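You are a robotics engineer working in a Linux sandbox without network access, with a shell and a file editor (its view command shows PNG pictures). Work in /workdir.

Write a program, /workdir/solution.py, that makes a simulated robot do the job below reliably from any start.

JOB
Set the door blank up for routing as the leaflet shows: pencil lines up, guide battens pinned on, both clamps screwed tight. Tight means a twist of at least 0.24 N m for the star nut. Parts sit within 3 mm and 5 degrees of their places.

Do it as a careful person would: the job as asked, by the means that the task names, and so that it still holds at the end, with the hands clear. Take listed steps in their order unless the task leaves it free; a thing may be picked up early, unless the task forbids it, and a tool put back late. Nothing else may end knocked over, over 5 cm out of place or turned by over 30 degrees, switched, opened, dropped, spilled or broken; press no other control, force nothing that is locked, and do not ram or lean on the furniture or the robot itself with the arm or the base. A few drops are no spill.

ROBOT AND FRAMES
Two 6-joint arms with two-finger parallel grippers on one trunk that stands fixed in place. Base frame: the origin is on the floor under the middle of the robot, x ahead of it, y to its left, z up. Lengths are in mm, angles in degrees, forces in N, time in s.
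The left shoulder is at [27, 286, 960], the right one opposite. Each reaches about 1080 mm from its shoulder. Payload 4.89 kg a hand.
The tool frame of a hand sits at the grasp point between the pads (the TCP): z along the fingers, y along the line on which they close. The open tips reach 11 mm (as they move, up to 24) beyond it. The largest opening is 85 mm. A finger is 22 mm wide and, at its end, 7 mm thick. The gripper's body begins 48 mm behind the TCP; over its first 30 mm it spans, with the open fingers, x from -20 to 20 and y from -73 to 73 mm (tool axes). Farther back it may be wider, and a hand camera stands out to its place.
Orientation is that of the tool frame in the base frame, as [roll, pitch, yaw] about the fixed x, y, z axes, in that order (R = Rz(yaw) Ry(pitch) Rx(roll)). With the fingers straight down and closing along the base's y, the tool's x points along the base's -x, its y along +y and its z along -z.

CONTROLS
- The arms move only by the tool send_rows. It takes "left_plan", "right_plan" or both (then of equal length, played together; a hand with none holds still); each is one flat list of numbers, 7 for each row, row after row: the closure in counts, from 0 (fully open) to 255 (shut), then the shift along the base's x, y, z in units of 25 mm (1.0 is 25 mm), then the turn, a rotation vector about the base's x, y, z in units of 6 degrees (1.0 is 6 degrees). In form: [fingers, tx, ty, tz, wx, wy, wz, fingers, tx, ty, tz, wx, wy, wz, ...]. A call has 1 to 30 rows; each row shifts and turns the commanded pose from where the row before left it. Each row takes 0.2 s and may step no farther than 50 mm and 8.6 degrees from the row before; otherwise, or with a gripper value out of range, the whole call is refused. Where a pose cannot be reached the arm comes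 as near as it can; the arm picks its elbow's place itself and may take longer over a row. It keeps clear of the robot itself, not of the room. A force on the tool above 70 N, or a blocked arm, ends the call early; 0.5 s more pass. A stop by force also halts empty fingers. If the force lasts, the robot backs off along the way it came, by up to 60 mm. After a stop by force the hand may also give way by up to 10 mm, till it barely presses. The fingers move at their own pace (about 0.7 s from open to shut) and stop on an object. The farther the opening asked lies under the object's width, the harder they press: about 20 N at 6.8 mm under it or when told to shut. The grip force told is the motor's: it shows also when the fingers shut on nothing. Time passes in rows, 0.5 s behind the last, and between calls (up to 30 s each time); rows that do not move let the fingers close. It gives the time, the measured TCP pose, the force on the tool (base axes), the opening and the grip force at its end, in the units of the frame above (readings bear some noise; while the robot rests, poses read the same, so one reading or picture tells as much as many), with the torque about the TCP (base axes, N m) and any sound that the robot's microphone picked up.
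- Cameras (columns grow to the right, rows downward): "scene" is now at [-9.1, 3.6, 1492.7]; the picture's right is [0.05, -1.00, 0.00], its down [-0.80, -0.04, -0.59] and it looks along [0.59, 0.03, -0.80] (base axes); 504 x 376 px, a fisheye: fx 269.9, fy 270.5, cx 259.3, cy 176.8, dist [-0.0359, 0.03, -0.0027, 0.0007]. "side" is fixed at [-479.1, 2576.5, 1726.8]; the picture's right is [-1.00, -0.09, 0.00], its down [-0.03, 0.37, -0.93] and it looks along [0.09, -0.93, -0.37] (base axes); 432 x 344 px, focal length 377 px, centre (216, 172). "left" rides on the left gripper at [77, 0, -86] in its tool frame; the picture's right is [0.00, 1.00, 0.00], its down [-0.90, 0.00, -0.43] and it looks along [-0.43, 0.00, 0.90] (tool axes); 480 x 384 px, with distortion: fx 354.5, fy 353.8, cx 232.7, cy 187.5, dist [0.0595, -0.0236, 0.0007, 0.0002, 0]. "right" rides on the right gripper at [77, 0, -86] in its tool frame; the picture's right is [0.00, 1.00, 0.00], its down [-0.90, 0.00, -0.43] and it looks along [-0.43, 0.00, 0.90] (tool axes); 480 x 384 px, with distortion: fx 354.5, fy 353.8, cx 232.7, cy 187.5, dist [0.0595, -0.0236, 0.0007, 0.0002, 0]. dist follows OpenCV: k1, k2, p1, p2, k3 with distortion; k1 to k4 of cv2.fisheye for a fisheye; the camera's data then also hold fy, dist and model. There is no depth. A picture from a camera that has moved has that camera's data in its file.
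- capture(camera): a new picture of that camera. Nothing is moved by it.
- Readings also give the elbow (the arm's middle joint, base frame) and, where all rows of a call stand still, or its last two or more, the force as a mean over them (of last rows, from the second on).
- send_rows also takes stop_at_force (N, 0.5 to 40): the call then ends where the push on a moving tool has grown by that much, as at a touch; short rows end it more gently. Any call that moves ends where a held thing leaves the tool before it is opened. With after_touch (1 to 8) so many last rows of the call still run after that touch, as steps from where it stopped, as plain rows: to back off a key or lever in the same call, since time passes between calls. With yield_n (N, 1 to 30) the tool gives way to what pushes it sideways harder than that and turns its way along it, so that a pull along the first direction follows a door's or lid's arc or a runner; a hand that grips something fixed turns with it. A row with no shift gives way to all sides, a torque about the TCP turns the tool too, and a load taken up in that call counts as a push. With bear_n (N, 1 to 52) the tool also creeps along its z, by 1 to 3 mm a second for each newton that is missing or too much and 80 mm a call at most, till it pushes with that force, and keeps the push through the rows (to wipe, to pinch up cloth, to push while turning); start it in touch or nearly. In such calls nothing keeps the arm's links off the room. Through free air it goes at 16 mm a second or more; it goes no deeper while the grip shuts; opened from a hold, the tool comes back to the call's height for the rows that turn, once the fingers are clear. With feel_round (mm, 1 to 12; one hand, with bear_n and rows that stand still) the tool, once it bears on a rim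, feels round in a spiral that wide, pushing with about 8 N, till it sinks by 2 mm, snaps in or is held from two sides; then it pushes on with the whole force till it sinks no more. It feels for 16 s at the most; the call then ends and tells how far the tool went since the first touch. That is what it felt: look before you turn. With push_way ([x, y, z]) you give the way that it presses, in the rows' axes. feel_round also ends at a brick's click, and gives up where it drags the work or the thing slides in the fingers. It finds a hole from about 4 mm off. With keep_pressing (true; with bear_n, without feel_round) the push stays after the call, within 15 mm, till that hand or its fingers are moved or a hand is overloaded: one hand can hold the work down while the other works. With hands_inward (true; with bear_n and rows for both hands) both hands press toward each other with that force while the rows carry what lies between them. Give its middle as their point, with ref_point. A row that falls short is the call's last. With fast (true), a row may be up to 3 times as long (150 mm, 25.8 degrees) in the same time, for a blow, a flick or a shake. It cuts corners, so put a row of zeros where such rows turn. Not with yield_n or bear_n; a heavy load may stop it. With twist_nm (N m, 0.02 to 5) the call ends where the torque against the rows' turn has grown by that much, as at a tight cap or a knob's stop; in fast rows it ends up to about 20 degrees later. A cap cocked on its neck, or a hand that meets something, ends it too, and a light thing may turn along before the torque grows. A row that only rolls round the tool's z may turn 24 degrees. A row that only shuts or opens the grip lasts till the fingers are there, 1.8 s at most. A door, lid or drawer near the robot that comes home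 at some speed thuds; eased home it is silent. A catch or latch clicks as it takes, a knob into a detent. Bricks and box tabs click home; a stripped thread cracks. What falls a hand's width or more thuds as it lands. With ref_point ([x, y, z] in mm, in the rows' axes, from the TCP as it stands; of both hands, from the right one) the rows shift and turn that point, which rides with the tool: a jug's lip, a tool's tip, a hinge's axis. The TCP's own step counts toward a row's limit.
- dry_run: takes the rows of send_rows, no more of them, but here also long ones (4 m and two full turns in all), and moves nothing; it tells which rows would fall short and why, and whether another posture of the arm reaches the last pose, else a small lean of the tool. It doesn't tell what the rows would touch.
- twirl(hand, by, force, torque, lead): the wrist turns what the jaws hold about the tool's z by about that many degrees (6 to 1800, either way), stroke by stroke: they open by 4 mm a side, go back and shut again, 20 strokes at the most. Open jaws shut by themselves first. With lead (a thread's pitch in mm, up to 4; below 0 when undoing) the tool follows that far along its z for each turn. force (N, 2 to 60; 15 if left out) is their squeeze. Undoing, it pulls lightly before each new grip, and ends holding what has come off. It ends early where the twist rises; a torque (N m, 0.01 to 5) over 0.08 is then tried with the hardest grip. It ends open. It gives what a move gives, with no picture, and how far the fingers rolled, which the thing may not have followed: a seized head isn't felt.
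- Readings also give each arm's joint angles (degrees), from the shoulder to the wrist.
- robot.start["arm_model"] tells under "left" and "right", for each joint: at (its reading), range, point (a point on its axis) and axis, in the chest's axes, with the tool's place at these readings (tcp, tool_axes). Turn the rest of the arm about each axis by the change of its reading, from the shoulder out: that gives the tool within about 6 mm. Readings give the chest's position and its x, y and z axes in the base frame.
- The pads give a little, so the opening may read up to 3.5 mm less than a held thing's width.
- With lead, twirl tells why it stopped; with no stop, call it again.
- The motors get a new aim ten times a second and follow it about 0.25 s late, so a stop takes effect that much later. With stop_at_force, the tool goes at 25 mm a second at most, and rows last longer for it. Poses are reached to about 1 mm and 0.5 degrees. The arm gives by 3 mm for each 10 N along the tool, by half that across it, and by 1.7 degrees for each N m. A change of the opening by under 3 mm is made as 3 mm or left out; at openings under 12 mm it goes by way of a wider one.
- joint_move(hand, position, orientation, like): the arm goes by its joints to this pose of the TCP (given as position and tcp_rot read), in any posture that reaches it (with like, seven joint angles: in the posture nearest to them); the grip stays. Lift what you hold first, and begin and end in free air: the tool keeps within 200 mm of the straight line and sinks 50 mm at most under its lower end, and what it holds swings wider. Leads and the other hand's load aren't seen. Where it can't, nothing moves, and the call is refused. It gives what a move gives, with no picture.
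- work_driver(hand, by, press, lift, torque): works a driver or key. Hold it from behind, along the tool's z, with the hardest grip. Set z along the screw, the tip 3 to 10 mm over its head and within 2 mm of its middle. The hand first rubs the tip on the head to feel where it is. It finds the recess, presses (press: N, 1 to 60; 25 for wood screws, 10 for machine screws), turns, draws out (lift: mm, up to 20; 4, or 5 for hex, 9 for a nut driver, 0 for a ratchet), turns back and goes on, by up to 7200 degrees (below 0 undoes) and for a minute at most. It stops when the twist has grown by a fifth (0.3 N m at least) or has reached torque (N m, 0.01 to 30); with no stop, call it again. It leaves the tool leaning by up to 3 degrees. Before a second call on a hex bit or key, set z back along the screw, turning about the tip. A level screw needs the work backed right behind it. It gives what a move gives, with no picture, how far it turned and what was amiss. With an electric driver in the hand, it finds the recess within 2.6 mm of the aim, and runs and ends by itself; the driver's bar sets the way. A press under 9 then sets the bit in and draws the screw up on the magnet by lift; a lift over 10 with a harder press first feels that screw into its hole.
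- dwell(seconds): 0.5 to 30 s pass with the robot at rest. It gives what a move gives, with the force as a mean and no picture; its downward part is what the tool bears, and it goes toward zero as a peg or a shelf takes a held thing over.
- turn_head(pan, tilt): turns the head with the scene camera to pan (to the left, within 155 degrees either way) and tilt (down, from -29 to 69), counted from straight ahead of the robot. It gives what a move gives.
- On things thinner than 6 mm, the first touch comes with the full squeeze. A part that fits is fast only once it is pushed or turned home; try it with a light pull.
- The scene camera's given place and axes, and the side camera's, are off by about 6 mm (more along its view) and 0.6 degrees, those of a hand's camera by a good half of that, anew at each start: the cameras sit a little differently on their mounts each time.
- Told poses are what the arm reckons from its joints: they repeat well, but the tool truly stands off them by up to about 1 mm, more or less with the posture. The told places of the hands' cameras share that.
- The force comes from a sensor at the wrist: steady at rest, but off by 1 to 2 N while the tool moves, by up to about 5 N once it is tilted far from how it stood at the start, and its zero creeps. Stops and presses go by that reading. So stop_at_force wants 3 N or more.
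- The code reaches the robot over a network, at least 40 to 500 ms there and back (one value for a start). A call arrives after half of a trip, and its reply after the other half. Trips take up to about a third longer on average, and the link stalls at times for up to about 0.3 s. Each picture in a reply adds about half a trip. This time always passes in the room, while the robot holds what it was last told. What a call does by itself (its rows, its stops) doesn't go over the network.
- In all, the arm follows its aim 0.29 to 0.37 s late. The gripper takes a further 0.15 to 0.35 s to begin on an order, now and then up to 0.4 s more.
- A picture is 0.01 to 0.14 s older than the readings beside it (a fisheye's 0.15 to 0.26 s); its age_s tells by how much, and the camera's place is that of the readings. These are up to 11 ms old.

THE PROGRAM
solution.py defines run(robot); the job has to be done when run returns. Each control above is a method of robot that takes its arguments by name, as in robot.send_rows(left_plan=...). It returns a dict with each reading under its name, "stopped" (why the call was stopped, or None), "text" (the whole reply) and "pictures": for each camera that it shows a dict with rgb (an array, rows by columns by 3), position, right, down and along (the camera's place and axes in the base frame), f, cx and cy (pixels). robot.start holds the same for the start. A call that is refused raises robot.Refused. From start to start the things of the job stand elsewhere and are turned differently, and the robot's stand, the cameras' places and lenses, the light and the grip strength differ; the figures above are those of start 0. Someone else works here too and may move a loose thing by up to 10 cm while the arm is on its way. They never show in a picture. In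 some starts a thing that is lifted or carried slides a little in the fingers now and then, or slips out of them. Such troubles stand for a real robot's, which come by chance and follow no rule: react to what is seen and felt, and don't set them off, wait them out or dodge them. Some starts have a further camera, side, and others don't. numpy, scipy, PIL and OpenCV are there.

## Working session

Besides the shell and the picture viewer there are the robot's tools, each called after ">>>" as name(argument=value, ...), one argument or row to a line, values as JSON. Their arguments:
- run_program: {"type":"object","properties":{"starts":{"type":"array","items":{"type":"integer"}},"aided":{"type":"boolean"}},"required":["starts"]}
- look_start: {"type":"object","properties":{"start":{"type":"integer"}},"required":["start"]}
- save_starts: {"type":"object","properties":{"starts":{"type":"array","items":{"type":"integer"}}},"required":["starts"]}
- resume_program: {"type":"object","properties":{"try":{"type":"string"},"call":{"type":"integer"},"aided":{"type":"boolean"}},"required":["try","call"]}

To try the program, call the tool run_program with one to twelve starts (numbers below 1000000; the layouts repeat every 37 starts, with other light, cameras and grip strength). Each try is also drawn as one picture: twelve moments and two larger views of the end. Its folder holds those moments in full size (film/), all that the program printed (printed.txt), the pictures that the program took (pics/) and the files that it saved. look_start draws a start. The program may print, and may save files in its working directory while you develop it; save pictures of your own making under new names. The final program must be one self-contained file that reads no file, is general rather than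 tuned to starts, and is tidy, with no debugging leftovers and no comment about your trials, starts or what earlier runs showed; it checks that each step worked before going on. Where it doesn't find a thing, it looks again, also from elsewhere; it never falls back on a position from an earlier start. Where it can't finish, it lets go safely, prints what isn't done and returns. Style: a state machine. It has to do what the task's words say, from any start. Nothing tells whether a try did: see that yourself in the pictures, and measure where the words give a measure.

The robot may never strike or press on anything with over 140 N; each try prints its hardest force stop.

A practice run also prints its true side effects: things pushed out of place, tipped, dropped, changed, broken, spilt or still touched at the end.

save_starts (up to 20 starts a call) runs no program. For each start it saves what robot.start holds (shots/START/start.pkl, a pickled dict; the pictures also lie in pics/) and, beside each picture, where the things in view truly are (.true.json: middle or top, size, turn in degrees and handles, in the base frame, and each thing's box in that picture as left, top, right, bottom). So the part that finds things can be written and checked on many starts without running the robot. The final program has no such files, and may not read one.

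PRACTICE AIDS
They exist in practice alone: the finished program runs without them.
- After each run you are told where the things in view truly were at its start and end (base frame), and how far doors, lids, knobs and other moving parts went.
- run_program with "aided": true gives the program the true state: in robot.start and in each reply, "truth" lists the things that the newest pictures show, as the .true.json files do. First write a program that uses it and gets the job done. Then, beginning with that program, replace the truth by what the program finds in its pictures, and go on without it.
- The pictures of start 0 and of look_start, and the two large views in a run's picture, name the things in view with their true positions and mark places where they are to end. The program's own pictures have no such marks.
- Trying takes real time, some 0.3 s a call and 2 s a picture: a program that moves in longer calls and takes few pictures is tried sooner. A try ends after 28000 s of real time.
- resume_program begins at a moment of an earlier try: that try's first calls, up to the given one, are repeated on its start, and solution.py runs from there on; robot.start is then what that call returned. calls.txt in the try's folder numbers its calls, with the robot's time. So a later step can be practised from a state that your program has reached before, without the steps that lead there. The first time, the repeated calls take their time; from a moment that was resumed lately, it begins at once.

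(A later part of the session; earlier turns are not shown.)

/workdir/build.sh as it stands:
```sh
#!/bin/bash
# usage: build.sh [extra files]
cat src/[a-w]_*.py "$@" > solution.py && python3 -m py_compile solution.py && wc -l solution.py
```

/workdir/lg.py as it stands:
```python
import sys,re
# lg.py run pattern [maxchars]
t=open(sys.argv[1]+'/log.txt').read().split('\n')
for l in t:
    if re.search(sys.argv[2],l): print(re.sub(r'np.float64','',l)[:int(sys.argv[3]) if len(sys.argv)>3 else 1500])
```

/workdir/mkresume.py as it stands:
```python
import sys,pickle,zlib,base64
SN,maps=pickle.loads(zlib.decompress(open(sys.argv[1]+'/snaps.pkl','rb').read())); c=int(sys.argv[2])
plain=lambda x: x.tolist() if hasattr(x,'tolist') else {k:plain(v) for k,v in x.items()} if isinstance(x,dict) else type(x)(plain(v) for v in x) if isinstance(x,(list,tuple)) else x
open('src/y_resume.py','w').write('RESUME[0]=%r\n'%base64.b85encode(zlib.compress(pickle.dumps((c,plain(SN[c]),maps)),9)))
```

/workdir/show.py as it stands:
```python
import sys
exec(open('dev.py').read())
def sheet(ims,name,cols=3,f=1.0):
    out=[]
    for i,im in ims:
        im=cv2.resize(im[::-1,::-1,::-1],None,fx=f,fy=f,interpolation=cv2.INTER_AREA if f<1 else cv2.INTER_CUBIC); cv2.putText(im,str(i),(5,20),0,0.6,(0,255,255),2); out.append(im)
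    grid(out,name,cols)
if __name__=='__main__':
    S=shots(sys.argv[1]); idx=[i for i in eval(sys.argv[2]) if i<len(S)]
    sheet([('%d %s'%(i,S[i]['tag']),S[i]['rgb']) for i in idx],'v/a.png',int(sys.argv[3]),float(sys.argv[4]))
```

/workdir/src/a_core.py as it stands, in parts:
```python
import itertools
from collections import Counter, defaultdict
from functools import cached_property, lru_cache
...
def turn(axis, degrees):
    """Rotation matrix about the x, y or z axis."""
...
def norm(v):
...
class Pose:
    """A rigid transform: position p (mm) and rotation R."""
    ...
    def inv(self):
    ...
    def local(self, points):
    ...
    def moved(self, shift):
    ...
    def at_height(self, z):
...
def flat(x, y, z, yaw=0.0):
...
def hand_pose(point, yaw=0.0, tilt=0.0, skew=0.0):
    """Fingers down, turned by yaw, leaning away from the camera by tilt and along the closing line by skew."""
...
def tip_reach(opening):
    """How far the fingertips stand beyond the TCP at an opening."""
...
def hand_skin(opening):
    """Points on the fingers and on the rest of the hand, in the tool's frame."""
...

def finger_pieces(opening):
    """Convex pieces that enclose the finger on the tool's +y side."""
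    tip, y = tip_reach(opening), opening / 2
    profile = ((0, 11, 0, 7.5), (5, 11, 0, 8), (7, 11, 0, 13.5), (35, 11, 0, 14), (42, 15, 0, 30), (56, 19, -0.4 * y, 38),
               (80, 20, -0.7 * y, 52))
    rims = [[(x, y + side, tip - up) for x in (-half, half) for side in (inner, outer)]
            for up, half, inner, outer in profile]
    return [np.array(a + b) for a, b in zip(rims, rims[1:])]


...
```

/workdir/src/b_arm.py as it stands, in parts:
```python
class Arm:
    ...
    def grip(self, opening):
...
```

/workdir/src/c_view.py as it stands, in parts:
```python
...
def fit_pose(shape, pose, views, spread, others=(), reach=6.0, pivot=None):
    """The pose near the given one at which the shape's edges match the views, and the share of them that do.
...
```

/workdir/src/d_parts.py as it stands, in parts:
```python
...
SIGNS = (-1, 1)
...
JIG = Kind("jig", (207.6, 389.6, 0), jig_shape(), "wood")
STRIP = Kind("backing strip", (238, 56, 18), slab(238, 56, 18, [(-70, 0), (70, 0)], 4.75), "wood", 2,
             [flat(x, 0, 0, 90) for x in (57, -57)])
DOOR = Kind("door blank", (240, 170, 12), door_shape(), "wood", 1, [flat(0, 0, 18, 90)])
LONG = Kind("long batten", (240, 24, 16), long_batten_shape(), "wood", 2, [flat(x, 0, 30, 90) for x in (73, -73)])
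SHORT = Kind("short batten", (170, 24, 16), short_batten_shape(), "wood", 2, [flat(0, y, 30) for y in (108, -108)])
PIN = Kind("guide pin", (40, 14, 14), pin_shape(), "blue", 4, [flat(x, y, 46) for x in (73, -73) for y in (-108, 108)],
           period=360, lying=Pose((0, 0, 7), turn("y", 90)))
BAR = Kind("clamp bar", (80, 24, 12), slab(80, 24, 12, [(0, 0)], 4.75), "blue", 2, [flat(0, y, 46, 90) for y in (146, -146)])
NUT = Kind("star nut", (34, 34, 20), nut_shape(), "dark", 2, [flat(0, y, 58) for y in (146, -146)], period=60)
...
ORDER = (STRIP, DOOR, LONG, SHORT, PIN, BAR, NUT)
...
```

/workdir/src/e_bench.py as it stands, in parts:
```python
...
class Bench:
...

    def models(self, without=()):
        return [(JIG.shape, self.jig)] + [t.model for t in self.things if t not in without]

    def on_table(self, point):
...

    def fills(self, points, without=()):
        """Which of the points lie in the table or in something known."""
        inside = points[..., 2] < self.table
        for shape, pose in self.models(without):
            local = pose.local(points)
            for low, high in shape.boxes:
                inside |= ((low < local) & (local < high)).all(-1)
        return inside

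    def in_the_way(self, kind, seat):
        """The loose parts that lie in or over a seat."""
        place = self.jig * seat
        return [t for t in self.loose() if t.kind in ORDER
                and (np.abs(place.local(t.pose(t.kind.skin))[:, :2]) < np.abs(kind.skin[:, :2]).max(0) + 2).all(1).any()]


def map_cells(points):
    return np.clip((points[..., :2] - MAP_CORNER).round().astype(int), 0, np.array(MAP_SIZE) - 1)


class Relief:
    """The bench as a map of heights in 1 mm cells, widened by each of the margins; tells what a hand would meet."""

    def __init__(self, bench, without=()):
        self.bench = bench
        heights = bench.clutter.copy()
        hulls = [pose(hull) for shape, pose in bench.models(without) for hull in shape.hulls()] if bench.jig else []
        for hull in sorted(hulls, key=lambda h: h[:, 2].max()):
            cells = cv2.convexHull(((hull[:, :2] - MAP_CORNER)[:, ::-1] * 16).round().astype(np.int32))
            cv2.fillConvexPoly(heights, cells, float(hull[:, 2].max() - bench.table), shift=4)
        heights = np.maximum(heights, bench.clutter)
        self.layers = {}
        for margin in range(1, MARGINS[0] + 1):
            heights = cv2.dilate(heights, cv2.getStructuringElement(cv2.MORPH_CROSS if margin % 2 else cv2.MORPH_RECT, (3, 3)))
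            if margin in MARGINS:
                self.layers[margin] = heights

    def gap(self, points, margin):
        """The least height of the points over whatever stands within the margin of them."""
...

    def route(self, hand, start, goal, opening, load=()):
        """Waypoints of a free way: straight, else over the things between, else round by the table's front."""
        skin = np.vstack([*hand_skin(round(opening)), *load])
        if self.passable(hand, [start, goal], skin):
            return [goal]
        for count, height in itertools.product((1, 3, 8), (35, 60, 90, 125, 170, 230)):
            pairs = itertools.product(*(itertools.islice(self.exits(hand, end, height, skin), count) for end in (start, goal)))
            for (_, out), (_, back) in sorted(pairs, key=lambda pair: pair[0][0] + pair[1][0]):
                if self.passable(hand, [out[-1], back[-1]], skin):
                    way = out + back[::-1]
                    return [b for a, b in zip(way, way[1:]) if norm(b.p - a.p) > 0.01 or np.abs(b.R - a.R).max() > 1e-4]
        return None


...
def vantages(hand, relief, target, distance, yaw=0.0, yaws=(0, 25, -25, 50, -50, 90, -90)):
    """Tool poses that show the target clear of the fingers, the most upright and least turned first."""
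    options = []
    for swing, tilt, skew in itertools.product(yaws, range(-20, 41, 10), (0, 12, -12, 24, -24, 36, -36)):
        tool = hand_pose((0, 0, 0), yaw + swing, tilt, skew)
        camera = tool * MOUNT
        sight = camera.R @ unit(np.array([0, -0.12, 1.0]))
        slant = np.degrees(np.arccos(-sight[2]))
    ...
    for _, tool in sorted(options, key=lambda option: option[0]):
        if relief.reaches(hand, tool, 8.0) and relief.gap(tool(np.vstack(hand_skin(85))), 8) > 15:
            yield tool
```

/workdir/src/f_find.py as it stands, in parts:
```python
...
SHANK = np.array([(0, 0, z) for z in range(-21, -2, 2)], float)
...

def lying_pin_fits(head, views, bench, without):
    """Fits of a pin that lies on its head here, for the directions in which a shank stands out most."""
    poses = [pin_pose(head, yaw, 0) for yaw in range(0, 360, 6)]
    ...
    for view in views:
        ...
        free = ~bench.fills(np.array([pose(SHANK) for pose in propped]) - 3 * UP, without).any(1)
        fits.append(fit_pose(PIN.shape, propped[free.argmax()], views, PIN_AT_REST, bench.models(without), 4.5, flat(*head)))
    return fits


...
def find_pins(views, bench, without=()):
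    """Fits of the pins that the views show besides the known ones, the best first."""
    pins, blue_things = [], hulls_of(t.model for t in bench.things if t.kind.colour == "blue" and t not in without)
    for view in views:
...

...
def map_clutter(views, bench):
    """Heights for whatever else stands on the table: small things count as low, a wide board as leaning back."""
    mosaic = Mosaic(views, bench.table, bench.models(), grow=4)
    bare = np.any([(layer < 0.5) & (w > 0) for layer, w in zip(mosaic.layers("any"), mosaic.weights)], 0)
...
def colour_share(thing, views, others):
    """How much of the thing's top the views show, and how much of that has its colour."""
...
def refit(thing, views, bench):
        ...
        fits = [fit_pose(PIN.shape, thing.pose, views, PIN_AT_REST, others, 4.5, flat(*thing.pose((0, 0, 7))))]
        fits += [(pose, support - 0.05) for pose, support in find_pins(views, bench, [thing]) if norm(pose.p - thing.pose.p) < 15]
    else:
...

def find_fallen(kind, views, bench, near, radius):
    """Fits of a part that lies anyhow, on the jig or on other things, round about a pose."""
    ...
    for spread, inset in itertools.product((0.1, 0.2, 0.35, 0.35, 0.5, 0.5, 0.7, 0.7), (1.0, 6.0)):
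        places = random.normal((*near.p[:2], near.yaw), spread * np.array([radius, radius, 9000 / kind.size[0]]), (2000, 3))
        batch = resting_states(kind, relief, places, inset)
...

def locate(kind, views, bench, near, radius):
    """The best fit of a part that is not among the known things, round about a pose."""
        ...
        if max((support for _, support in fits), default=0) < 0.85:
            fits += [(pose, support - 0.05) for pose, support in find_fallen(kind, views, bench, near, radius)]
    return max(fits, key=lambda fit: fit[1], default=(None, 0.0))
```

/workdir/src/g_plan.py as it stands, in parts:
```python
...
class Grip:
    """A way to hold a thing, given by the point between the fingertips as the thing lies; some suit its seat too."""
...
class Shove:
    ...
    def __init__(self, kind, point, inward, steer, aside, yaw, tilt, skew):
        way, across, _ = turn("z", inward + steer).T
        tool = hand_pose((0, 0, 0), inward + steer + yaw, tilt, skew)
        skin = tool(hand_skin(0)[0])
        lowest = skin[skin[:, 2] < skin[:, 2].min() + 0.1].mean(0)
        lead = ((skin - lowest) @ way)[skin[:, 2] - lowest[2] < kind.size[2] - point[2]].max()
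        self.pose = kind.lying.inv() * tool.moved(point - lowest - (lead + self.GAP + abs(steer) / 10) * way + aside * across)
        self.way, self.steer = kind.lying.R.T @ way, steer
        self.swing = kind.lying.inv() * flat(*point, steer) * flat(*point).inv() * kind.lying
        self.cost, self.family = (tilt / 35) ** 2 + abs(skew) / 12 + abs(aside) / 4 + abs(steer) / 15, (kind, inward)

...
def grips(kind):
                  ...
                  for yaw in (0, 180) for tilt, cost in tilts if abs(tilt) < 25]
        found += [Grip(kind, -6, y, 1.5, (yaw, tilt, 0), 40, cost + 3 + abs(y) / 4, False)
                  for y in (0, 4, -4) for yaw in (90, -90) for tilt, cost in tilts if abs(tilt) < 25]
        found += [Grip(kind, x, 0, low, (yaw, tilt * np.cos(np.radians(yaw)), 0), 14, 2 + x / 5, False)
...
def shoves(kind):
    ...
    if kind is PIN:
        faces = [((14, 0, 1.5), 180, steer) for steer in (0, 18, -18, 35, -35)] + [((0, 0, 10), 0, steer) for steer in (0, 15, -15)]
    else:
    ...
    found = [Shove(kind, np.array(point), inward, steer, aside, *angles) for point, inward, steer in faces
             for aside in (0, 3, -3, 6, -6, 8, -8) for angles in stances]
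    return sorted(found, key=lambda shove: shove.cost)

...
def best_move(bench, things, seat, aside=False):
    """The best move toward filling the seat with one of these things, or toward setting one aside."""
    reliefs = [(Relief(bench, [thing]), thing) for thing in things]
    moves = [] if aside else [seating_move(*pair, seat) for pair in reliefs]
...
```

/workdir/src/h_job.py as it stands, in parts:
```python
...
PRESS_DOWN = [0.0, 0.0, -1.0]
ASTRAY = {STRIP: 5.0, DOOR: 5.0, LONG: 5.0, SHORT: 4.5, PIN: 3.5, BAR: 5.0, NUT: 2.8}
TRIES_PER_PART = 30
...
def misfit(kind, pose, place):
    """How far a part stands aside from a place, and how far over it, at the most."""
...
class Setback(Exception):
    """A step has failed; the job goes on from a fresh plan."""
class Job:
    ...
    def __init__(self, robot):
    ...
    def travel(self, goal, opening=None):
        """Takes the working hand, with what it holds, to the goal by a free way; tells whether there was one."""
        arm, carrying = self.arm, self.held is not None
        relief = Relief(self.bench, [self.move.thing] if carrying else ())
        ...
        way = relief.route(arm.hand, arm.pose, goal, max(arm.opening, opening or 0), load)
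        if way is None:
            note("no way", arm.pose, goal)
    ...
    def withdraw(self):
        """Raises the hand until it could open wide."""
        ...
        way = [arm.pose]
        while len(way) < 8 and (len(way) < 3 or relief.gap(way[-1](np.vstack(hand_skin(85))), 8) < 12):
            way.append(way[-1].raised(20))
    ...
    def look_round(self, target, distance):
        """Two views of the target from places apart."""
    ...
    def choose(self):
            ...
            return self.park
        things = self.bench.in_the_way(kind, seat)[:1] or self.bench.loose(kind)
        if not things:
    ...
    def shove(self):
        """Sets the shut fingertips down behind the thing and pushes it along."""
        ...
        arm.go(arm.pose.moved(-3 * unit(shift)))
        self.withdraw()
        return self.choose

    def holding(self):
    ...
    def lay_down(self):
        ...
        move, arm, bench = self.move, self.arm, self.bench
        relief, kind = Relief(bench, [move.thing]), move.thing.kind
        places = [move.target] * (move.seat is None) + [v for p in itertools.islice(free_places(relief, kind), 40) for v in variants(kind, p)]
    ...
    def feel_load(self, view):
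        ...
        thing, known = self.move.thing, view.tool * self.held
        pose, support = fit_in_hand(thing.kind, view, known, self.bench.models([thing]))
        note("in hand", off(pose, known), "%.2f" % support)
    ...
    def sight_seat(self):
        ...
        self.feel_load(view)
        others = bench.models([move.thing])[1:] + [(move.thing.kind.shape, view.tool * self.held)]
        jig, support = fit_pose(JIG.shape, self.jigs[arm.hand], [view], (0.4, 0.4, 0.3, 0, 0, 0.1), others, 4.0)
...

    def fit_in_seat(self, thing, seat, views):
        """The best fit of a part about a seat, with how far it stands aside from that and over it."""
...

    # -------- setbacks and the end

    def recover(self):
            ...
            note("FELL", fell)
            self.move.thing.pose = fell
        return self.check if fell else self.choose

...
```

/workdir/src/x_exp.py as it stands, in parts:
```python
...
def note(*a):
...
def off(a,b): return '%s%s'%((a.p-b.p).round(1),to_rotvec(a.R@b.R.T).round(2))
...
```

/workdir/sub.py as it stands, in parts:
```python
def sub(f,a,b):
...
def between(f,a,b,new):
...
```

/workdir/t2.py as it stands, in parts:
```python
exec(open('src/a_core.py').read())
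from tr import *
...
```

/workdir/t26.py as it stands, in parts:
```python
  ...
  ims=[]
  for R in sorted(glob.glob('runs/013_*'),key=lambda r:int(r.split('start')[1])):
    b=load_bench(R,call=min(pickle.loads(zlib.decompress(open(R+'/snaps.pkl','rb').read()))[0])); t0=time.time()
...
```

```bash
cd /workdir && cp -r src src_bak_014 && cat > e1.py <<'EOF'
from sub import *
import re
# shove geometry
between('g_plan.py','        way, across, _ = turn("z", inward + steer).T','        self.way, self.steer','''        way, across, _ = turn("z", inward + steer).T
        tool = hand_pose(aside * across, inward + steer + yaw, tilt, skew) * Pose((0, 0, -tip_reach(0)))
        skin = tool(hand_skin(0)[0])
        lift = max(point[2] - skin[np.abs(skin @ across) < 3.6, 2].min(initial=99), 0.8 - skin[:, 2].min())
        depth = kind.size[2] - lift - skin[:, 2]
        self.central = all((skin[depth > 2.2] @ across * side > 1).any() for side in SIGNS)
        lead = (skin[depth > 0] @ way).max(initial=-99) + self.GAP + abs(steer) / 10
        self.pose = kind.lying.inv() * tool.moved((*point[:2], lift) - lead * way)
''')
sub('g_plan.py','''for steer in (0, 18, -18, 35, -35)] + [((0, 0, 10), 0, steer) for steer in (0, 15, -15)]''','''for steer in (0, 12, -12, 24, -24)] + [((0, 0, 9.7), 0, steer) for steer in (0, 12, -12)]''')
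sub('g_plan.py','''for aside in (0, 3, -3, 6, -6, 8, -8) for angles in stances]
    return sorted(found, key=lambda shove: shove.cost)''','''for aside in (0, 3, -3, 6, -6, 8, -8, 9.5, -9.5) for angles in stances]
    return sorted((shove for shove in found if shove.central), key=lambda shove: shove.cost)''')
sub('g_plan.py','''[Grip(kind, -6, y, 1.5, (yaw, tilt, 0), 40, cost + 3 + abs(y) / 4, False)
                  for y in (0, 4, -4) for yaw in (90, -90) for tilt, cost in tilts if abs(tilt) < 25]''','''[Grip(kind, -6, y, 1.0, (yaw, tilt, 0), 40, cost + 3 + abs(y) / 4, False)
                  for y in (0, 4, -4) for yaw in (90, -90) for tilt, cost in tilts if abs(tilt) < 16]''')
# bench.without
sub('a_core.py','import itertools\n','import copy\nimport itertools\n')
sub('e_bench.py','''    def models(self, without=()):
        return [(JIG.shape, self.jig)] + [t.model for t in self.things if t not in without]
''','''    def without(self, thing):
        rest = copy.copy(self)
        rest.things = [t for t in self.things if t is not thing]
        return rest

    def models(self):
        return [(JIG.shape, self.jig)] + [t.model for t in self.things]
''')
sub('e_bench.py','def fills(self, points, without=()):','def fills(self, points):')
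sub('e_bench.py','for shape, pose in self.models(without):','for shape, pose in self.models():')
between('e_bench.py','    def in_the_way','def map_cells','''    def over(self, kind, seat):
        """The parts in or over a seat, besides those that are seated below it, the highest first."""
        place, later = self.jig * seat, ORDER[ORDER.index(kind) + 1:]
        parts = [t for t in self.things if t.kind in (later if t.seat else ORDER)
                 and (np.abs(place.local(t.pose(t.kind.skin))[:, :2]) < np.abs(kind.skin[:, :2]).max(0) + 2).all(1).any()]
        return sorted(parts, key=lambda t: -t.pose(t.kind.skin)[:, 2].mean() - ORDER.index(t.kind))


''')
sub('e_bench.py','def __init__(self, bench, without=()):','def __init__(self, bench):')
sub('e_bench.py','bench.models(without) for hull','bench.models() for hull')
sub('e_bench.py','''    def route(self, hand, start, goal, opening, load=()):
        """Waypoints of a free way: straight, else over the things between, else round by the table's front."""
        skin = np.vstack([*hand_skin(round(opening)), *load])
''','''    def route(self, hand, start, goal, skin):
        """Waypoints of a free way: straight, else over the things between, else round by the table's front."""
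''')
sub('e_bench.py','relief.gap(tool(np.vstack(hand_skin(85))), 8) > 15','relief.gap(tool(ANY_OPENING), 8) > 12')
sub('a_core.py','''def finger_pieces(opening):''','''ANY_OPENING = np.vstack([part for opening in (0, 28, 56, 85) for part in hand_skin(opening)])


def finger_pieces(opening):''')
s=open('src/f_find.py').read()
s=s.replace(', without=()','').replace(', without)',')').replace('bench.models(without)','bench.models()').replace(' and t not in without','')
s=s.replace('bench.models([thing])','bench.without(thing).models()').replace('find_pins(views, bench, [thing])','find_pins(views, bench.without(thing))')
open('src/f_find.py','w').write(s)
sub('f_find.py','''4.5, flat(*head)))
    return fits''','''4.5, flat(*head)))
    return [(pose, support) for pose, support in fits if bench.fills(pose(SHANK)).mean() < 0.3]''')
sub('f_find.py','def find_fallen(kind, views, bench, near, radius):','def find_fallen(kind, views, bench, near):')
sub('f_find.py','spread * np.array([radius, radius, 9000 / kind.size[0]])','spread * np.array([100, 100, 9000 / kind.size[0]])')
sub('f_find.py','def locate(kind, views, bench, near, radius):','def locate(kind, views, bench, near):')
sub('f_find.py','find_fallen(kind, views, bench, near, radius)]','find_fallen(kind, views, bench, near)]')
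sub('g_plan.py','Relief(bench, [thing])','Relief(bench.without(thing))')
# job
between('h_job.py','        arm, carrying = self.arm, self.held is not None','        if way is None:','''        arm, bench, carrying = self.arm, self.bench, self.held is not None
        if opening is not None and opening < arm.opening - 3:
            arm.grip(opening)
        skin = ANY_OPENING if (opening or 0) > arm.opening + 3 else np.vstack(hand_skin(round(arm.opening)))
        if carrying:
            bench, skin = bench.without(self.move.thing), np.vstack([skin, self.held(self.move.thing.kind.skin)])
        way = Relief(bench).route(arm.hand, arm.pose, goal, skin)
''')
sub('h_job.py','way[-1](np.vstack(hand_skin(85))), 8) < 12','way[-1](ANY_OPENING), 8) < 9')
sub('h_job.py','self.bench.in_the_way(kind, seat)[:1]','self.bench.over(kind, seat)[:1]')
s=open('src/h_job.py').read()
s=s.replace('Relief(bench, [move.thing])','Relief(bench.without(move.thing))').replace('self.bench.models([thing])','self.bench.without(thing).models()').replace('bench.models([move.thing])','bench.without(move.thing).models()')
open('src/h_job.py','w').write(s)
sub('h_job.py','''                self.withdraw()
                return self.choose
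        raise Setback("there was no place''','''                self.withdraw()
                return self.inspect if move.seat else self.choose
        raise Setback("there was no place''')
sub('h_job.py','ASTRAY = {STRIP: 5.0, DOOR: 5.0, LONG: 5.0, SHORT: 4.5, PIN: 3.5, BAR: 5.0, NUT: 2.8}','''ASIDE = defaultdict(lambda: 2.9, {LONG: 1.9})
PROUD = defaultdict(lambda: 5.0, {SHORT: 4.5, PIN: 3.5, NUT: 2.8})''')
between('h_job.py','    def fit_in_seat','    # -------- setbacks and the end','''    # -------- checking

    def sight(self, thing, seat, views):
        """A part's pose, about a seat or round where it was; how well that matches; how far it is aside from and over the seat."""
        rest, kind, fits = self.bench.without(thing), thing.kind, [(thing.pose, 0.0)]
        if seat:
            others = rest.models()
            jig, _ = fit_pose(JIG.shape, self.jigs[self.arm.hand], views, (0.6, 0.6, 0.4, 0, 0, 0.1), others[1:] + [thing.model], 4.0)
            starts = itertools.product((0, 7, 13) if kind in (PIN, NUT) else (0,), (0, 15, 30, 45) if kind is NUT else (0,))
            spread = (2, 2, 2, 1, 1, 8) if kind is NUT else (2, 2, 2, 0.7, 1.5, 1)
            fits += [fit_pose(kind.shape, jig * seat * flat(0, 0, z, yaw), views, spread, others) for z, yaw in starts]
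        if views and max(support for _, support in fits) < 0.85:
            fits.append(locate(kind, views, rest, thing.pose))
        pose, support = max(fits, key=lambda fit: fit[1])
        note("SIGHT", kind.name, off(pose, jig * seat) if seat else pose, np.array([fit[1] for fit in fits[1:]]))
        return (pose, support, *(misfit(kind, pose, jig * seat) if seat else (np.inf, np.inf)))

    def review(self, views):
        """Seated parts that have been knocked aside count as loose again, with those that lie on them."""
        bench = self.bench
        for thing in [t for t in bench.things if t.seat and t.kind in (LONG, SHORT, BAR) and t is not self.move.thing]:
            above = [t for t in bench.over(thing.kind, thing.seat) if t.seat] if thing.seat else ()
            if (thing.seat and not any(t.kind in (PIN, NUT) for t in above)
                    and colour_share(thing, views, bench.without(thing).models())[0] > 0.6):
                pose, support, aside, _ = self.sight(thing, thing.seat, views)
                if support > 0.75 and aside > ASIDE[thing.kind]:
                    note("KNOCKED", aside)
                    thing.pose = pose
                    for loosened in [thing] + above:
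                        loosened.seat = None

    def inspect(self):
        self.review(self.look_round(self.bench.jig((0, 0, 30)), 380.0))
        return self.choose

    def check(self):
        """Looks where the part has come to rest: in its seat, part way in, or somewhere about."""
        move, bench, thing, kind = self.move, self.bench, self.move.thing, self.move.thing.kind
        seat = move.seat if move.seat and norm(thing.pose.p[:2] - (bench.jig * move.seat).p[:2]) < 60 else None
        for distance in (200.0 + 0.5 * kind.size[0], 320.0 + 0.4 * kind.size[0], 480.0):
            views = self.look_round(thing.pose.p, distance)
            pose, support, aside, over = self.sight(thing, seat, views)
            if support > (0.5 if kind is PIN else 0.65):
                break
        else:
            bench.things = bench.without(thing).things
            raise Setback("the %s was not found again" % kind.name)
        thing.pose, bench.things = pose, bench.without(thing).things + [thing]
        self.review(views)
        if aside < ASIDE[kind] and over < PROUD[kind] and (self.tight or kind is not NUT):
            thing.pose, thing.seat, self.tries = pose if kind is NUT else bench.jig * seat, seat, 0
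            bench.failed_grips.clear()
        elif aside < ASIDE[kind] and (kind is NUT or kind is PIN and bench.failed_grips[move.grip.family] < 2):
            self.tries += 5
            bench.failed_grips[move.grip.family] += 1
            return self.screw if kind is NUT else self.push_home
        return self.choose

''')
sub('h_job.py','self.move.thing.pose = fell\n','self.move.thing.pose = fell.at_height(min(fell.p[2], self.bench.table + 60))\n')
EOF
python3 e1.py && grep -n "without" src/[a-h]*.py | grep -v "\.without(" ; ./build.sh src/x_exp.py; sed -i "s#runs/013_\*#runs/014_*#" t26.py && python3 t26.py
```

```text
src/e_bench.py:23:    def without(self, thing):
1964 solution.py
runs/014_start6 3s ~long:r c4.6 t8 s0 o42 | short:r c6.0 t0 s0 o30 | ~pin:l c4.3 t0 s0 o24 | ~pin:r c4.9 t8 s0 o24 | ~nut:r c2.0 t0 s0 o52
runs/014_start11 2s ~pin:l c5.4 t0 s0 o58 | ~pin:l c5.5 t0 s0 o58 | ~nut:r c2.0 t0 s0 o52 | ~nut:r c2.7 t15 s0 o52
runs/014_start33 2s long:r c6.0 t30 s0 o42 | >90/0/100short:r c7.5 t30 s0 o0 | ~nut:r c2.0 t0 s0 o52
runs/014_start40 5s >90/0/60short:r c6.8 t30 s0 o0 | ~pin:l c4.9 t-8 s0 o24 | >0/0/60pin:l c8.0 t15 s0 o0 | ~nut:r c2.0 t0 s0 o52
runs/014_start42 5s ~long:r c6.8 t-8 s-7 o32 | >0/0/120long:l c13.2 t15 s-20 o0 | ~long:r c6.1 t0 s0 o42 | pin:l c4.7 t-38 s0 o20 | ~nut:r c2.0 t0 s0 o52
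runs/014_start49 4s >90/0/80short:r c7.5 t30 s0 o0 | ~pin:l c4.2 t15 s0 o32 | >0/-12/60pin:l c8.6 t0 s0 o0 | ~pin:l c2.5 t8 s0 o32 | ~nut:r c2.0 t0 s0 o52 | ~nut:r c2.2 t8 s0 o52
runs/014_start54 5s ~long:r c5.1 t8 s0 o42 | ~short:r c6.5 t-8 s-7 o32 | ~short:r c7.3 t15 s-7 o32 | ~pin:l c5.6 t0 s0 o58 | >0/0/40pin:l c7.7 t0 s0 o0 | ~nut:r c2.0 t0 s0 o52
runs/014_start59 6s ~pin:r c4.2 t0 s0 o24 | ~pin:l c5.0 t0 s0 o20 | >0/0/100pin:l c9.0 t7 s0 o0 | ~pin:l c2.5 t8 s0 o32 | >180/12/60pin:l c9.0 t0 s0 o0 | ~pin:l c2.7 t8 s0 o32 | ~nut:r c2.1 t0 s0 o52
runs/014_start61 4s ~pin:l c2.2 t0 s0 o32 | >180/-12/140pin:r c11.5 t0 s0 o0 | ~pin:r c2.4 t0 s0 o32 | ~nut:r c2.0 t0 s0 o52 | ~nut:r c2.9 t-15 s0 o52
runs/014_start66 5s ~pin:r c3.5 t0 s0 o32 | ~pin:l c6.5 t-8 s0 o17 | >0/-12/80pin:r c9.3 t7 s0 o0 | ~nut:r c2.0 t0 s0 o52 | ~nut:r c2.2 t8 s0 o52
```

```bash
cd /workdir && python3 mkresume.py runs/014_start66 325 && ./build.sh src/x_exp.py src/y_resume.py
```

```text
1965 solution.py
```

>>> resume_program(
  try="014_start66",
  call=325,
  aided=true,
)

```text
start 66: the program ran to its end; ended at 1351 s after 173 calls; force stops 0; side effects: none; picture: runs/015_start66/film.png
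truly, at the start (base frame, mm): door blank middle [858.0, 272.0, 768.0], turned -2.0 degrees; guide pin middle [613.0, 261.0, 747.0], turned 116.0 degrees; guide pin middle [746.0, 436.0, 747.0], turned -43.0 degrees; guide pin middle [707.0, 337.0, 747.0], turned -34.0 degrees; guide pin middle [725.0, 94.0, 747.0], turned -153.0 degrees; backing strip middle [640.0, 90.0, 749.0], turned -98.0 degrees; long guide batten middle [843.0, -264.0, 748.0], turned 7.0 degrees; short guide batten middle [776.0, -557.0, 748.0], turned -59.0 degrees; clamp bar middle [615.0, -244.0, 746.0], turned -88.0 degrees; backing strip middle [670.0, -175.0, 749.0], turned -90.0 degrees; long guide batten middle [855.0, -334.0, 748.0], turned 0.0 degrees; short guide batten middle [774.0, -407.0, 748.0], turned -79.0 degrees; clamp bar middle [903.0, -533.0, 746.0], turned 59.0 degrees; star nut middle [698.0, -342.0, 750.0], turned -77.0 degrees; star nut middle [625.0, -533.0, 750.0], turned 131.0 degrees; guide pin block middle [670.0, 315.0, 751.0], turned -90.0 degrees
truly, at the end (base frame, mm): door blank middle [839.0, -40.0, 779.0], turned -90.0 degrees; guide pin middle [913.0, 68.0, 795.0], turned 143.0 degrees; guide pin middle [913.0, -148.0, 795.0], turned 68.0 degrees; guide pin middle [767.0, -148.0, 795.0], turned 74.0 degrees; guide pin middle [766.0, 68.0, 795.0], turned 83.0 degrees; backing strip middle [897.0, -40.0, 764.0], turned -90.0 degrees; long guide batten middle [766.0, -40.0, 793.0], turned 90.0 degrees; short guide batten middle [840.0, -148.0, 793.0], turned 90.0 degrees; clamp bar middle [840.0, 106.0, 807.0], turned -90.0 degrees; backing strip middle [783.0, -40.0, 764.0], turned -90.0 degrees; long guide batten middle [913.0, -40.0, 793.0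], turned 90.0 degrees; short guide batten middle [840.0, 68.0, 793.0], turned -90.0 degrees; clamp bar middle [840.0, -187.0, 807.0], turned 90.0 degrees; star nut middle [840.0, 106.0, 823.0], turned -106.0 degrees; star nut middle [840.0, -186.0, 823.0], turned 142.0 degrees; guide pin block middle [670.0, 315.0, 751.0], turned -90.0 degrees
seated 15 calls 498 real 973 [] caught 0
```

```bash
cd /workdir && python3 lg.py runs/015_start66 '.' 900 | sed -E 's/no way[^;]*;/NW/g; s/guide pin at //g; s/\[grasp\].*\[check\]/../' | cut -c1-400; python3 mkresume.py runs/014_start59 272 && ./build.sh src/x_exp.py src/y_resume.py
```

```text
[choose@326] right (722.0, 98.2, 747.6; yaw 112.65, lean 90.00) [10.65 15. 0. ] cost 8.9 None; [approach] #0; #1; (722.2, 98.5, 747.7; yaw 117.30, lean 90.00) [0.22 -0.37 0.1 ] [15.3 15. -0. ] 0; [shove] at [0.2 -0.5 -0.1][-0.09 -0.03 -0.12] [0.2 0.1 0.6]; shoved 0 -12 60 True 65.79 [-0.1 -0.8 -0.2]; 
[choose@336] left (706.0, 157.6, 747.7; yaw 105.30, lean 90.00) [105.3 -45. -0. ] cost 0.6 (-73.0, 108.0, 46.0; yaw 0.00, lean 0.00); [approach] #2; #3; (711.3, 150.1, 747.7; yaw 104.48, lean 90.00) [0.12 0.38 -0.01] [104.48 -52. -0. ] 25; .. #6; #7; SIGHT guide pin [-0.4 -0.3 2.5][-1.38 0.17 -0. ] [0.85 0.86 0.67]; 
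[choose@364] left clamp bar at (614.8, -244.6, 740.3; yaw 91.56, lean 0.00) [-88.44 -0. 0. ] cost 0.2 (0.0, 146.0, 46.0; yaw 90.00, lean 0.00); [approach] #8; #9; clamp bar at (614.6, -244.2, 740.8; yaw 91.51, lean 0.00) [0.14 -0.31 0.07] [-88.49 -0. 0. ] 42.00; .. #13; #14; SIGHT clamp bar [0.2 0.4 -0.1][0.43 -0.06 -0.05] [0.8 0.75]; 
[choose@385] right clamp bar at (902.3, -533.3, 740.4; yaw 59.38, lean 0.00) [59.38 -15. 0. ] cost 1.0 (0.0, -146.0, 46.0; yaw 90.00, lean 0.00); [approach] #15; #16; clamp bar at (902.9, -533.2, 740.0; yaw 59.44, lean 0.00) [0.11 0.3 -0.35] [59.44 -15. 0. ] 42.00; .. #20; #21; SIGHT clamp bar [0.2 -0.7 -0.7][0.52 -0.15 -0.16] [0.99]; 
[choose@407] right star nut at (697.4, -342.1, 740.8; yaw 43.07, lean 0.00) [-16.93 -0. 0. ] cost 2.0 None; [approach] #22; #23; star nut at (697.0, -342.0, 740.7; yaw 43.26, lean 0.00) [-0.73 0.14 -0.1 ] [-16.74 -0. 0. ] 52.80; [grasp] at [0.1 0.1 0.1][-0.1 0.03 0.04]; width 34.90 [0.1 -0.2 0.6]; [lay_down] 
[choose@420] left star nut at (666.1, -40.9, 740.7; yaw 0.00, lean 0.00) [0. -0. 0.] cost 0.0 (0.0, 146.0, 58.0; yaw 0.00, lean 0.00); [approach] #24; #25; star nut at (666.4, -40.9, 740.6; yaw -0.32, lean 0.00) [-0.01 -0.15 -0.05] [-0.32 -0. 0. ] 52.80; .. #29; #30; SIGHT star nut [-0.2 0.8 -0.9][3.78 -1.97 74.47] [0.74 0.8 0.77 0.19 0.35 0.79 0.52 0.21 0.37 0.49 0.39 0.19 0.8
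[choose@452] right star nut at (624.2, -533.4, 740.7; yaw 71.35, lean 0.00) [-48.65 8. 0. ] cost 2.2 None; [approach] #31; #32; star nut at (624.0, -533.0, 740.6; yaw 70.59, lean 0.00) [-0.88 0.19 -0.07] [-49.41 8. 0. ] 52.80; [grasp] at [0.6 0. -0.1][-0.14 0.01 -0.4 ]; width 34.90 [-0.1 -0.1 -0.2]; [lay_down] 
[choose@466] right star nut at (666.1, -40.9, 740.7; yaw 0.00, lean 0.00) [0. -0. 0.] cost 0.0 (0.0, -146.0, 58.0; yaw 0.00, lean 0.00); [approach] #33; #34; star nut at (665.8, -40.2, 740.8; yaw 1.00, lean 0.00) [-0.37 -0.24 0.05] [1. -0. 0.] 52.80; .. #38; #39; SIGHT star nut [0. -0.3 0.2][-2.11 0.14 22.18] [0.3 0.8 0.82 0.27 0.35 0.85 0.86 0.31 0.29 0.57 0.75 0.31]; SIGHT clamp ba
[choose@497] [park] [report]
1965 solution.py
```

>>> resume_program(
  try="014_start59",
  call=272,
  aided=true,
)

```text
start 59: the program ran to its end; ended at 909 s after 193 calls; force stops 0; side effects: none; picture: runs/016_start59/film.png
truly, at the start (base frame, mm): door blank middle [921.0, 312.0, 768.0], turned -12.0 degrees; guide pin middle [853.0, 168.0, 747.0], turned 99.0 degrees; guide pin middle [617.0, 257.0, 747.0], turned 136.0 degrees; guide pin middle [916.0, 162.0, 747.0], turned -100.0 degrees; guide pin middle [677.0, 221.0, 747.0], turned -69.0 degrees; backing strip middle [679.0, 71.0, 749.0], turned -86.0 degrees; long guide batten middle [999.0, -288.0, 748.0], turned -1.0 degrees; short guide batten middle [931.0, -391.0, 748.0], turned -91.0 degrees; clamp bar middle [653.0, -414.0, 746.0], turned -86.0 degrees; backing strip middle [639.0, -211.0, 749.0], turned 93.0 degrees; long guide batten middle [833.0, -340.0, 748.0], turned 4.0 degrees; short guide batten middle [908.0, -436.0, 748.0], turned -90.0 degrees; clamp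 bar middle [935.0, -517.0, 746.0], turned 56.0 degrees; star nut middle [758.0, -477.0, 750.0], turned 110.0 degrees; star nut middle [758.0, -418.0, 750.0], turned -79.0 degrees; guide pin block middle [670.0, 315.0, 751.0], turned -90.0 degrees
truly, at the end (base frame, mm): door blank middle [839.0, -41.0, 779.0], turned -90.0 degrees; guide pin middle [884.0, 172.0, 747.0], turned 91.0 degrees; guide pin middle [913.0, -149.0, 795.0], turned 55.0 degrees; guide pin middle [924.0, 161.0, 747.0], turned -102.0 degrees; guide pin middle [913.0, 68.0, 795.0], turned 139.0 degrees; backing strip middle [783.0, -40.0, 764.0], turned -90.0 degrees; long guide batten middle [766.0, -40.0, 793.0], turned 90.0 degrees; short guide batten middle [841.0, 68.0, 793.0], turned -90.0 degrees; clamp bar middle [653.0, -414.0, 746.0], turned -86.0 degrees; backing strip middle [897.0, -40.0, 764.0], turned 90.0 degrees; long guide batten middle [913.0, -40.0, 793.0], turned 90.0 degrees; short guide batten middle [840.0, -148.0, 793.0], turned -90.0 degrees; clamp bar middle [935.0, -517.0, 746.0], turned 56.0 degrees; star nut middle [758.0, -477.0, 750.0], turned 110.0 degrees; star nut middle [758.0, -418.0, 750.0], turned -79.0 degrees; guide pin block middle [670.0, 315.0, 751.0], turned -90.0 degrees
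truly, parts that move: green box right inner wall turns from 90 (shut) to 0 (open) degrees: 0 at the start, 0 to 0 on the way, 0 at the end
Gave up: no grip was found for a guide pin
Not done: 2 x guide pin
Not done: 2 x clamp bar
Not done: 2 x star nut
seated 9 calls 465 real 436 ['the guide pin was not found again;', 'no grip was found for a guide pin;', 'no grip was found for a guide pin;', 'no grip was found for a guide pin;', 'a guide pin was not found;', 'no grip was found for a guide pin;', 'the guide pin was not found again;', 'no grip was found for a guide pin;'] caught 0
```

```bash
cd /workdir && python3 lg.py runs/016_start59 '.' 900 | sed -E 's/no way[^;]*;/NW/g; s/guide pin at //g' | cut -c1-400; python3 show.py runs/016_start59 'range(0,9)' 3 1.0
```

```text
[choose@273] left (858.9, 168.4, 747.7; yaw 9.98, lean 90.00) [-80.02 7. 0. ] cost 9.0 None; [approach] #0; #1; (858.9, 168.9, 747.7; yaw 13.32, lean 90.00) [-1.1 -1.59 0.06] [-76.68 15. 0. ] 0; [shove] at [0.7 0.5 -0.2][0.12 -0.07 -0.1 ] [-0.4 0.1 0.2]; shoved 0 0 100 True 103.10 [-0.4 0.2 -0.1]; 
[choose@284] left (954.8, 191.6, 747.7; yaw 13.32, lean 90.00) [13.32 8. 0. ] cost 2.5 None; [approach] #2; [check] #3; #4; SIGHT guide pin (954.8, 191.6, 747.7; yaw 13.32, lean 90.00) [0.]; #5; #6; SIGHT guide pin (954.8, 191.6, 747.7; yaw 13.32, lean 90.00) [0.]; #7; #8; SIGHT guide pin (907.3, 167.6, 749.8; yaw -28.39, lean 108.00) [0.54]; 
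[choose@299] left (907.3, 167.6, 749.8; yaw -28.39, lean 108.00) [56.88 -14.25 -18.59] cost 8.0 None; [approach] #9; [check] #10; #11; SIGHT guide pin (907.3, 167.6, 749.8; yaw -28.39, lean 108.00) [0.]; #12; #13; SIGHT guide pin (907.3, 167.6, 749.8; yaw -28.39, lean 108.00) [0.]; #14; #15; SIGHT guide pin (907.3, 167.6, 749.8; yaw -28.39, lean 108.00) [0.]; SETBACK the guide pin was not found ag
[choose@314] [search] #16; #17; #18; #19; #20; #21; #22; #23; 740.67 -659.00 596.00 17; 
[choose@334] SETBACK no grip was found for a guide pin; [recover] 
[choose@335] [search] #24; #25; #26; #27; #28; #29; #30; #31; 740.67 -659.00 596.00 16; 
[choose@353] SETBACK no grip was found for a guide pin; [recover] 
[choose@354] [search] #32; #33; #34; #35; #36; #37; #38; #39; 740.67 -659.00 596.00 17; 
[choose@372] SETBACK no grip was found for a guide pin; [recover] 
[choose@373] [search] #40; #41; #42; #43; #44; #45; #46; #47; 740.67 -659.00 596.00 15; SETBACK a guide pin was not found; [recover] 
[choose@392] [search] #48; #49; #50; #51; #52; #53; #54; #55; 740.67 -659.00 596.00 17; 
[choose@410] SETBACK no grip was found for a guide pin; [recover] 
[choose@411] [search] #56; #57; #58; #59; #60; #61; #62; #63; 740.67 -659.00 596.00 16; 
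[choose@429] left (905.9, 169.2, 747.7; yaw 157.41, lean 90.00) [67.41 -0. 0. ] cost 8.8 None; [approach] #64; [check] #65; #66; SIGHT guide pin (905.9, 169.2, 747.7; yaw 157.41, lean 90.00) [0.]; #67; #68; SIGHT guide pin (905.9, 169.2, 747.7; yaw 157.41, lean 90.00) [0.]; #69; #70; SIGHT guide pin (906.7, 164.6, 750.5; yaw -20.39, lean 114.00) [0.45]; SETBACK the guide pin was not found again; [
[choose@444] [search] #71; #72; #73; #74; #75; #76; #77; #78; 740.67 -659.00 596.00 16; 
[choose@462] SETBACK no grip was found for a guide pin; [recover] 
[choose@463] [give_up] [park] [report]
```

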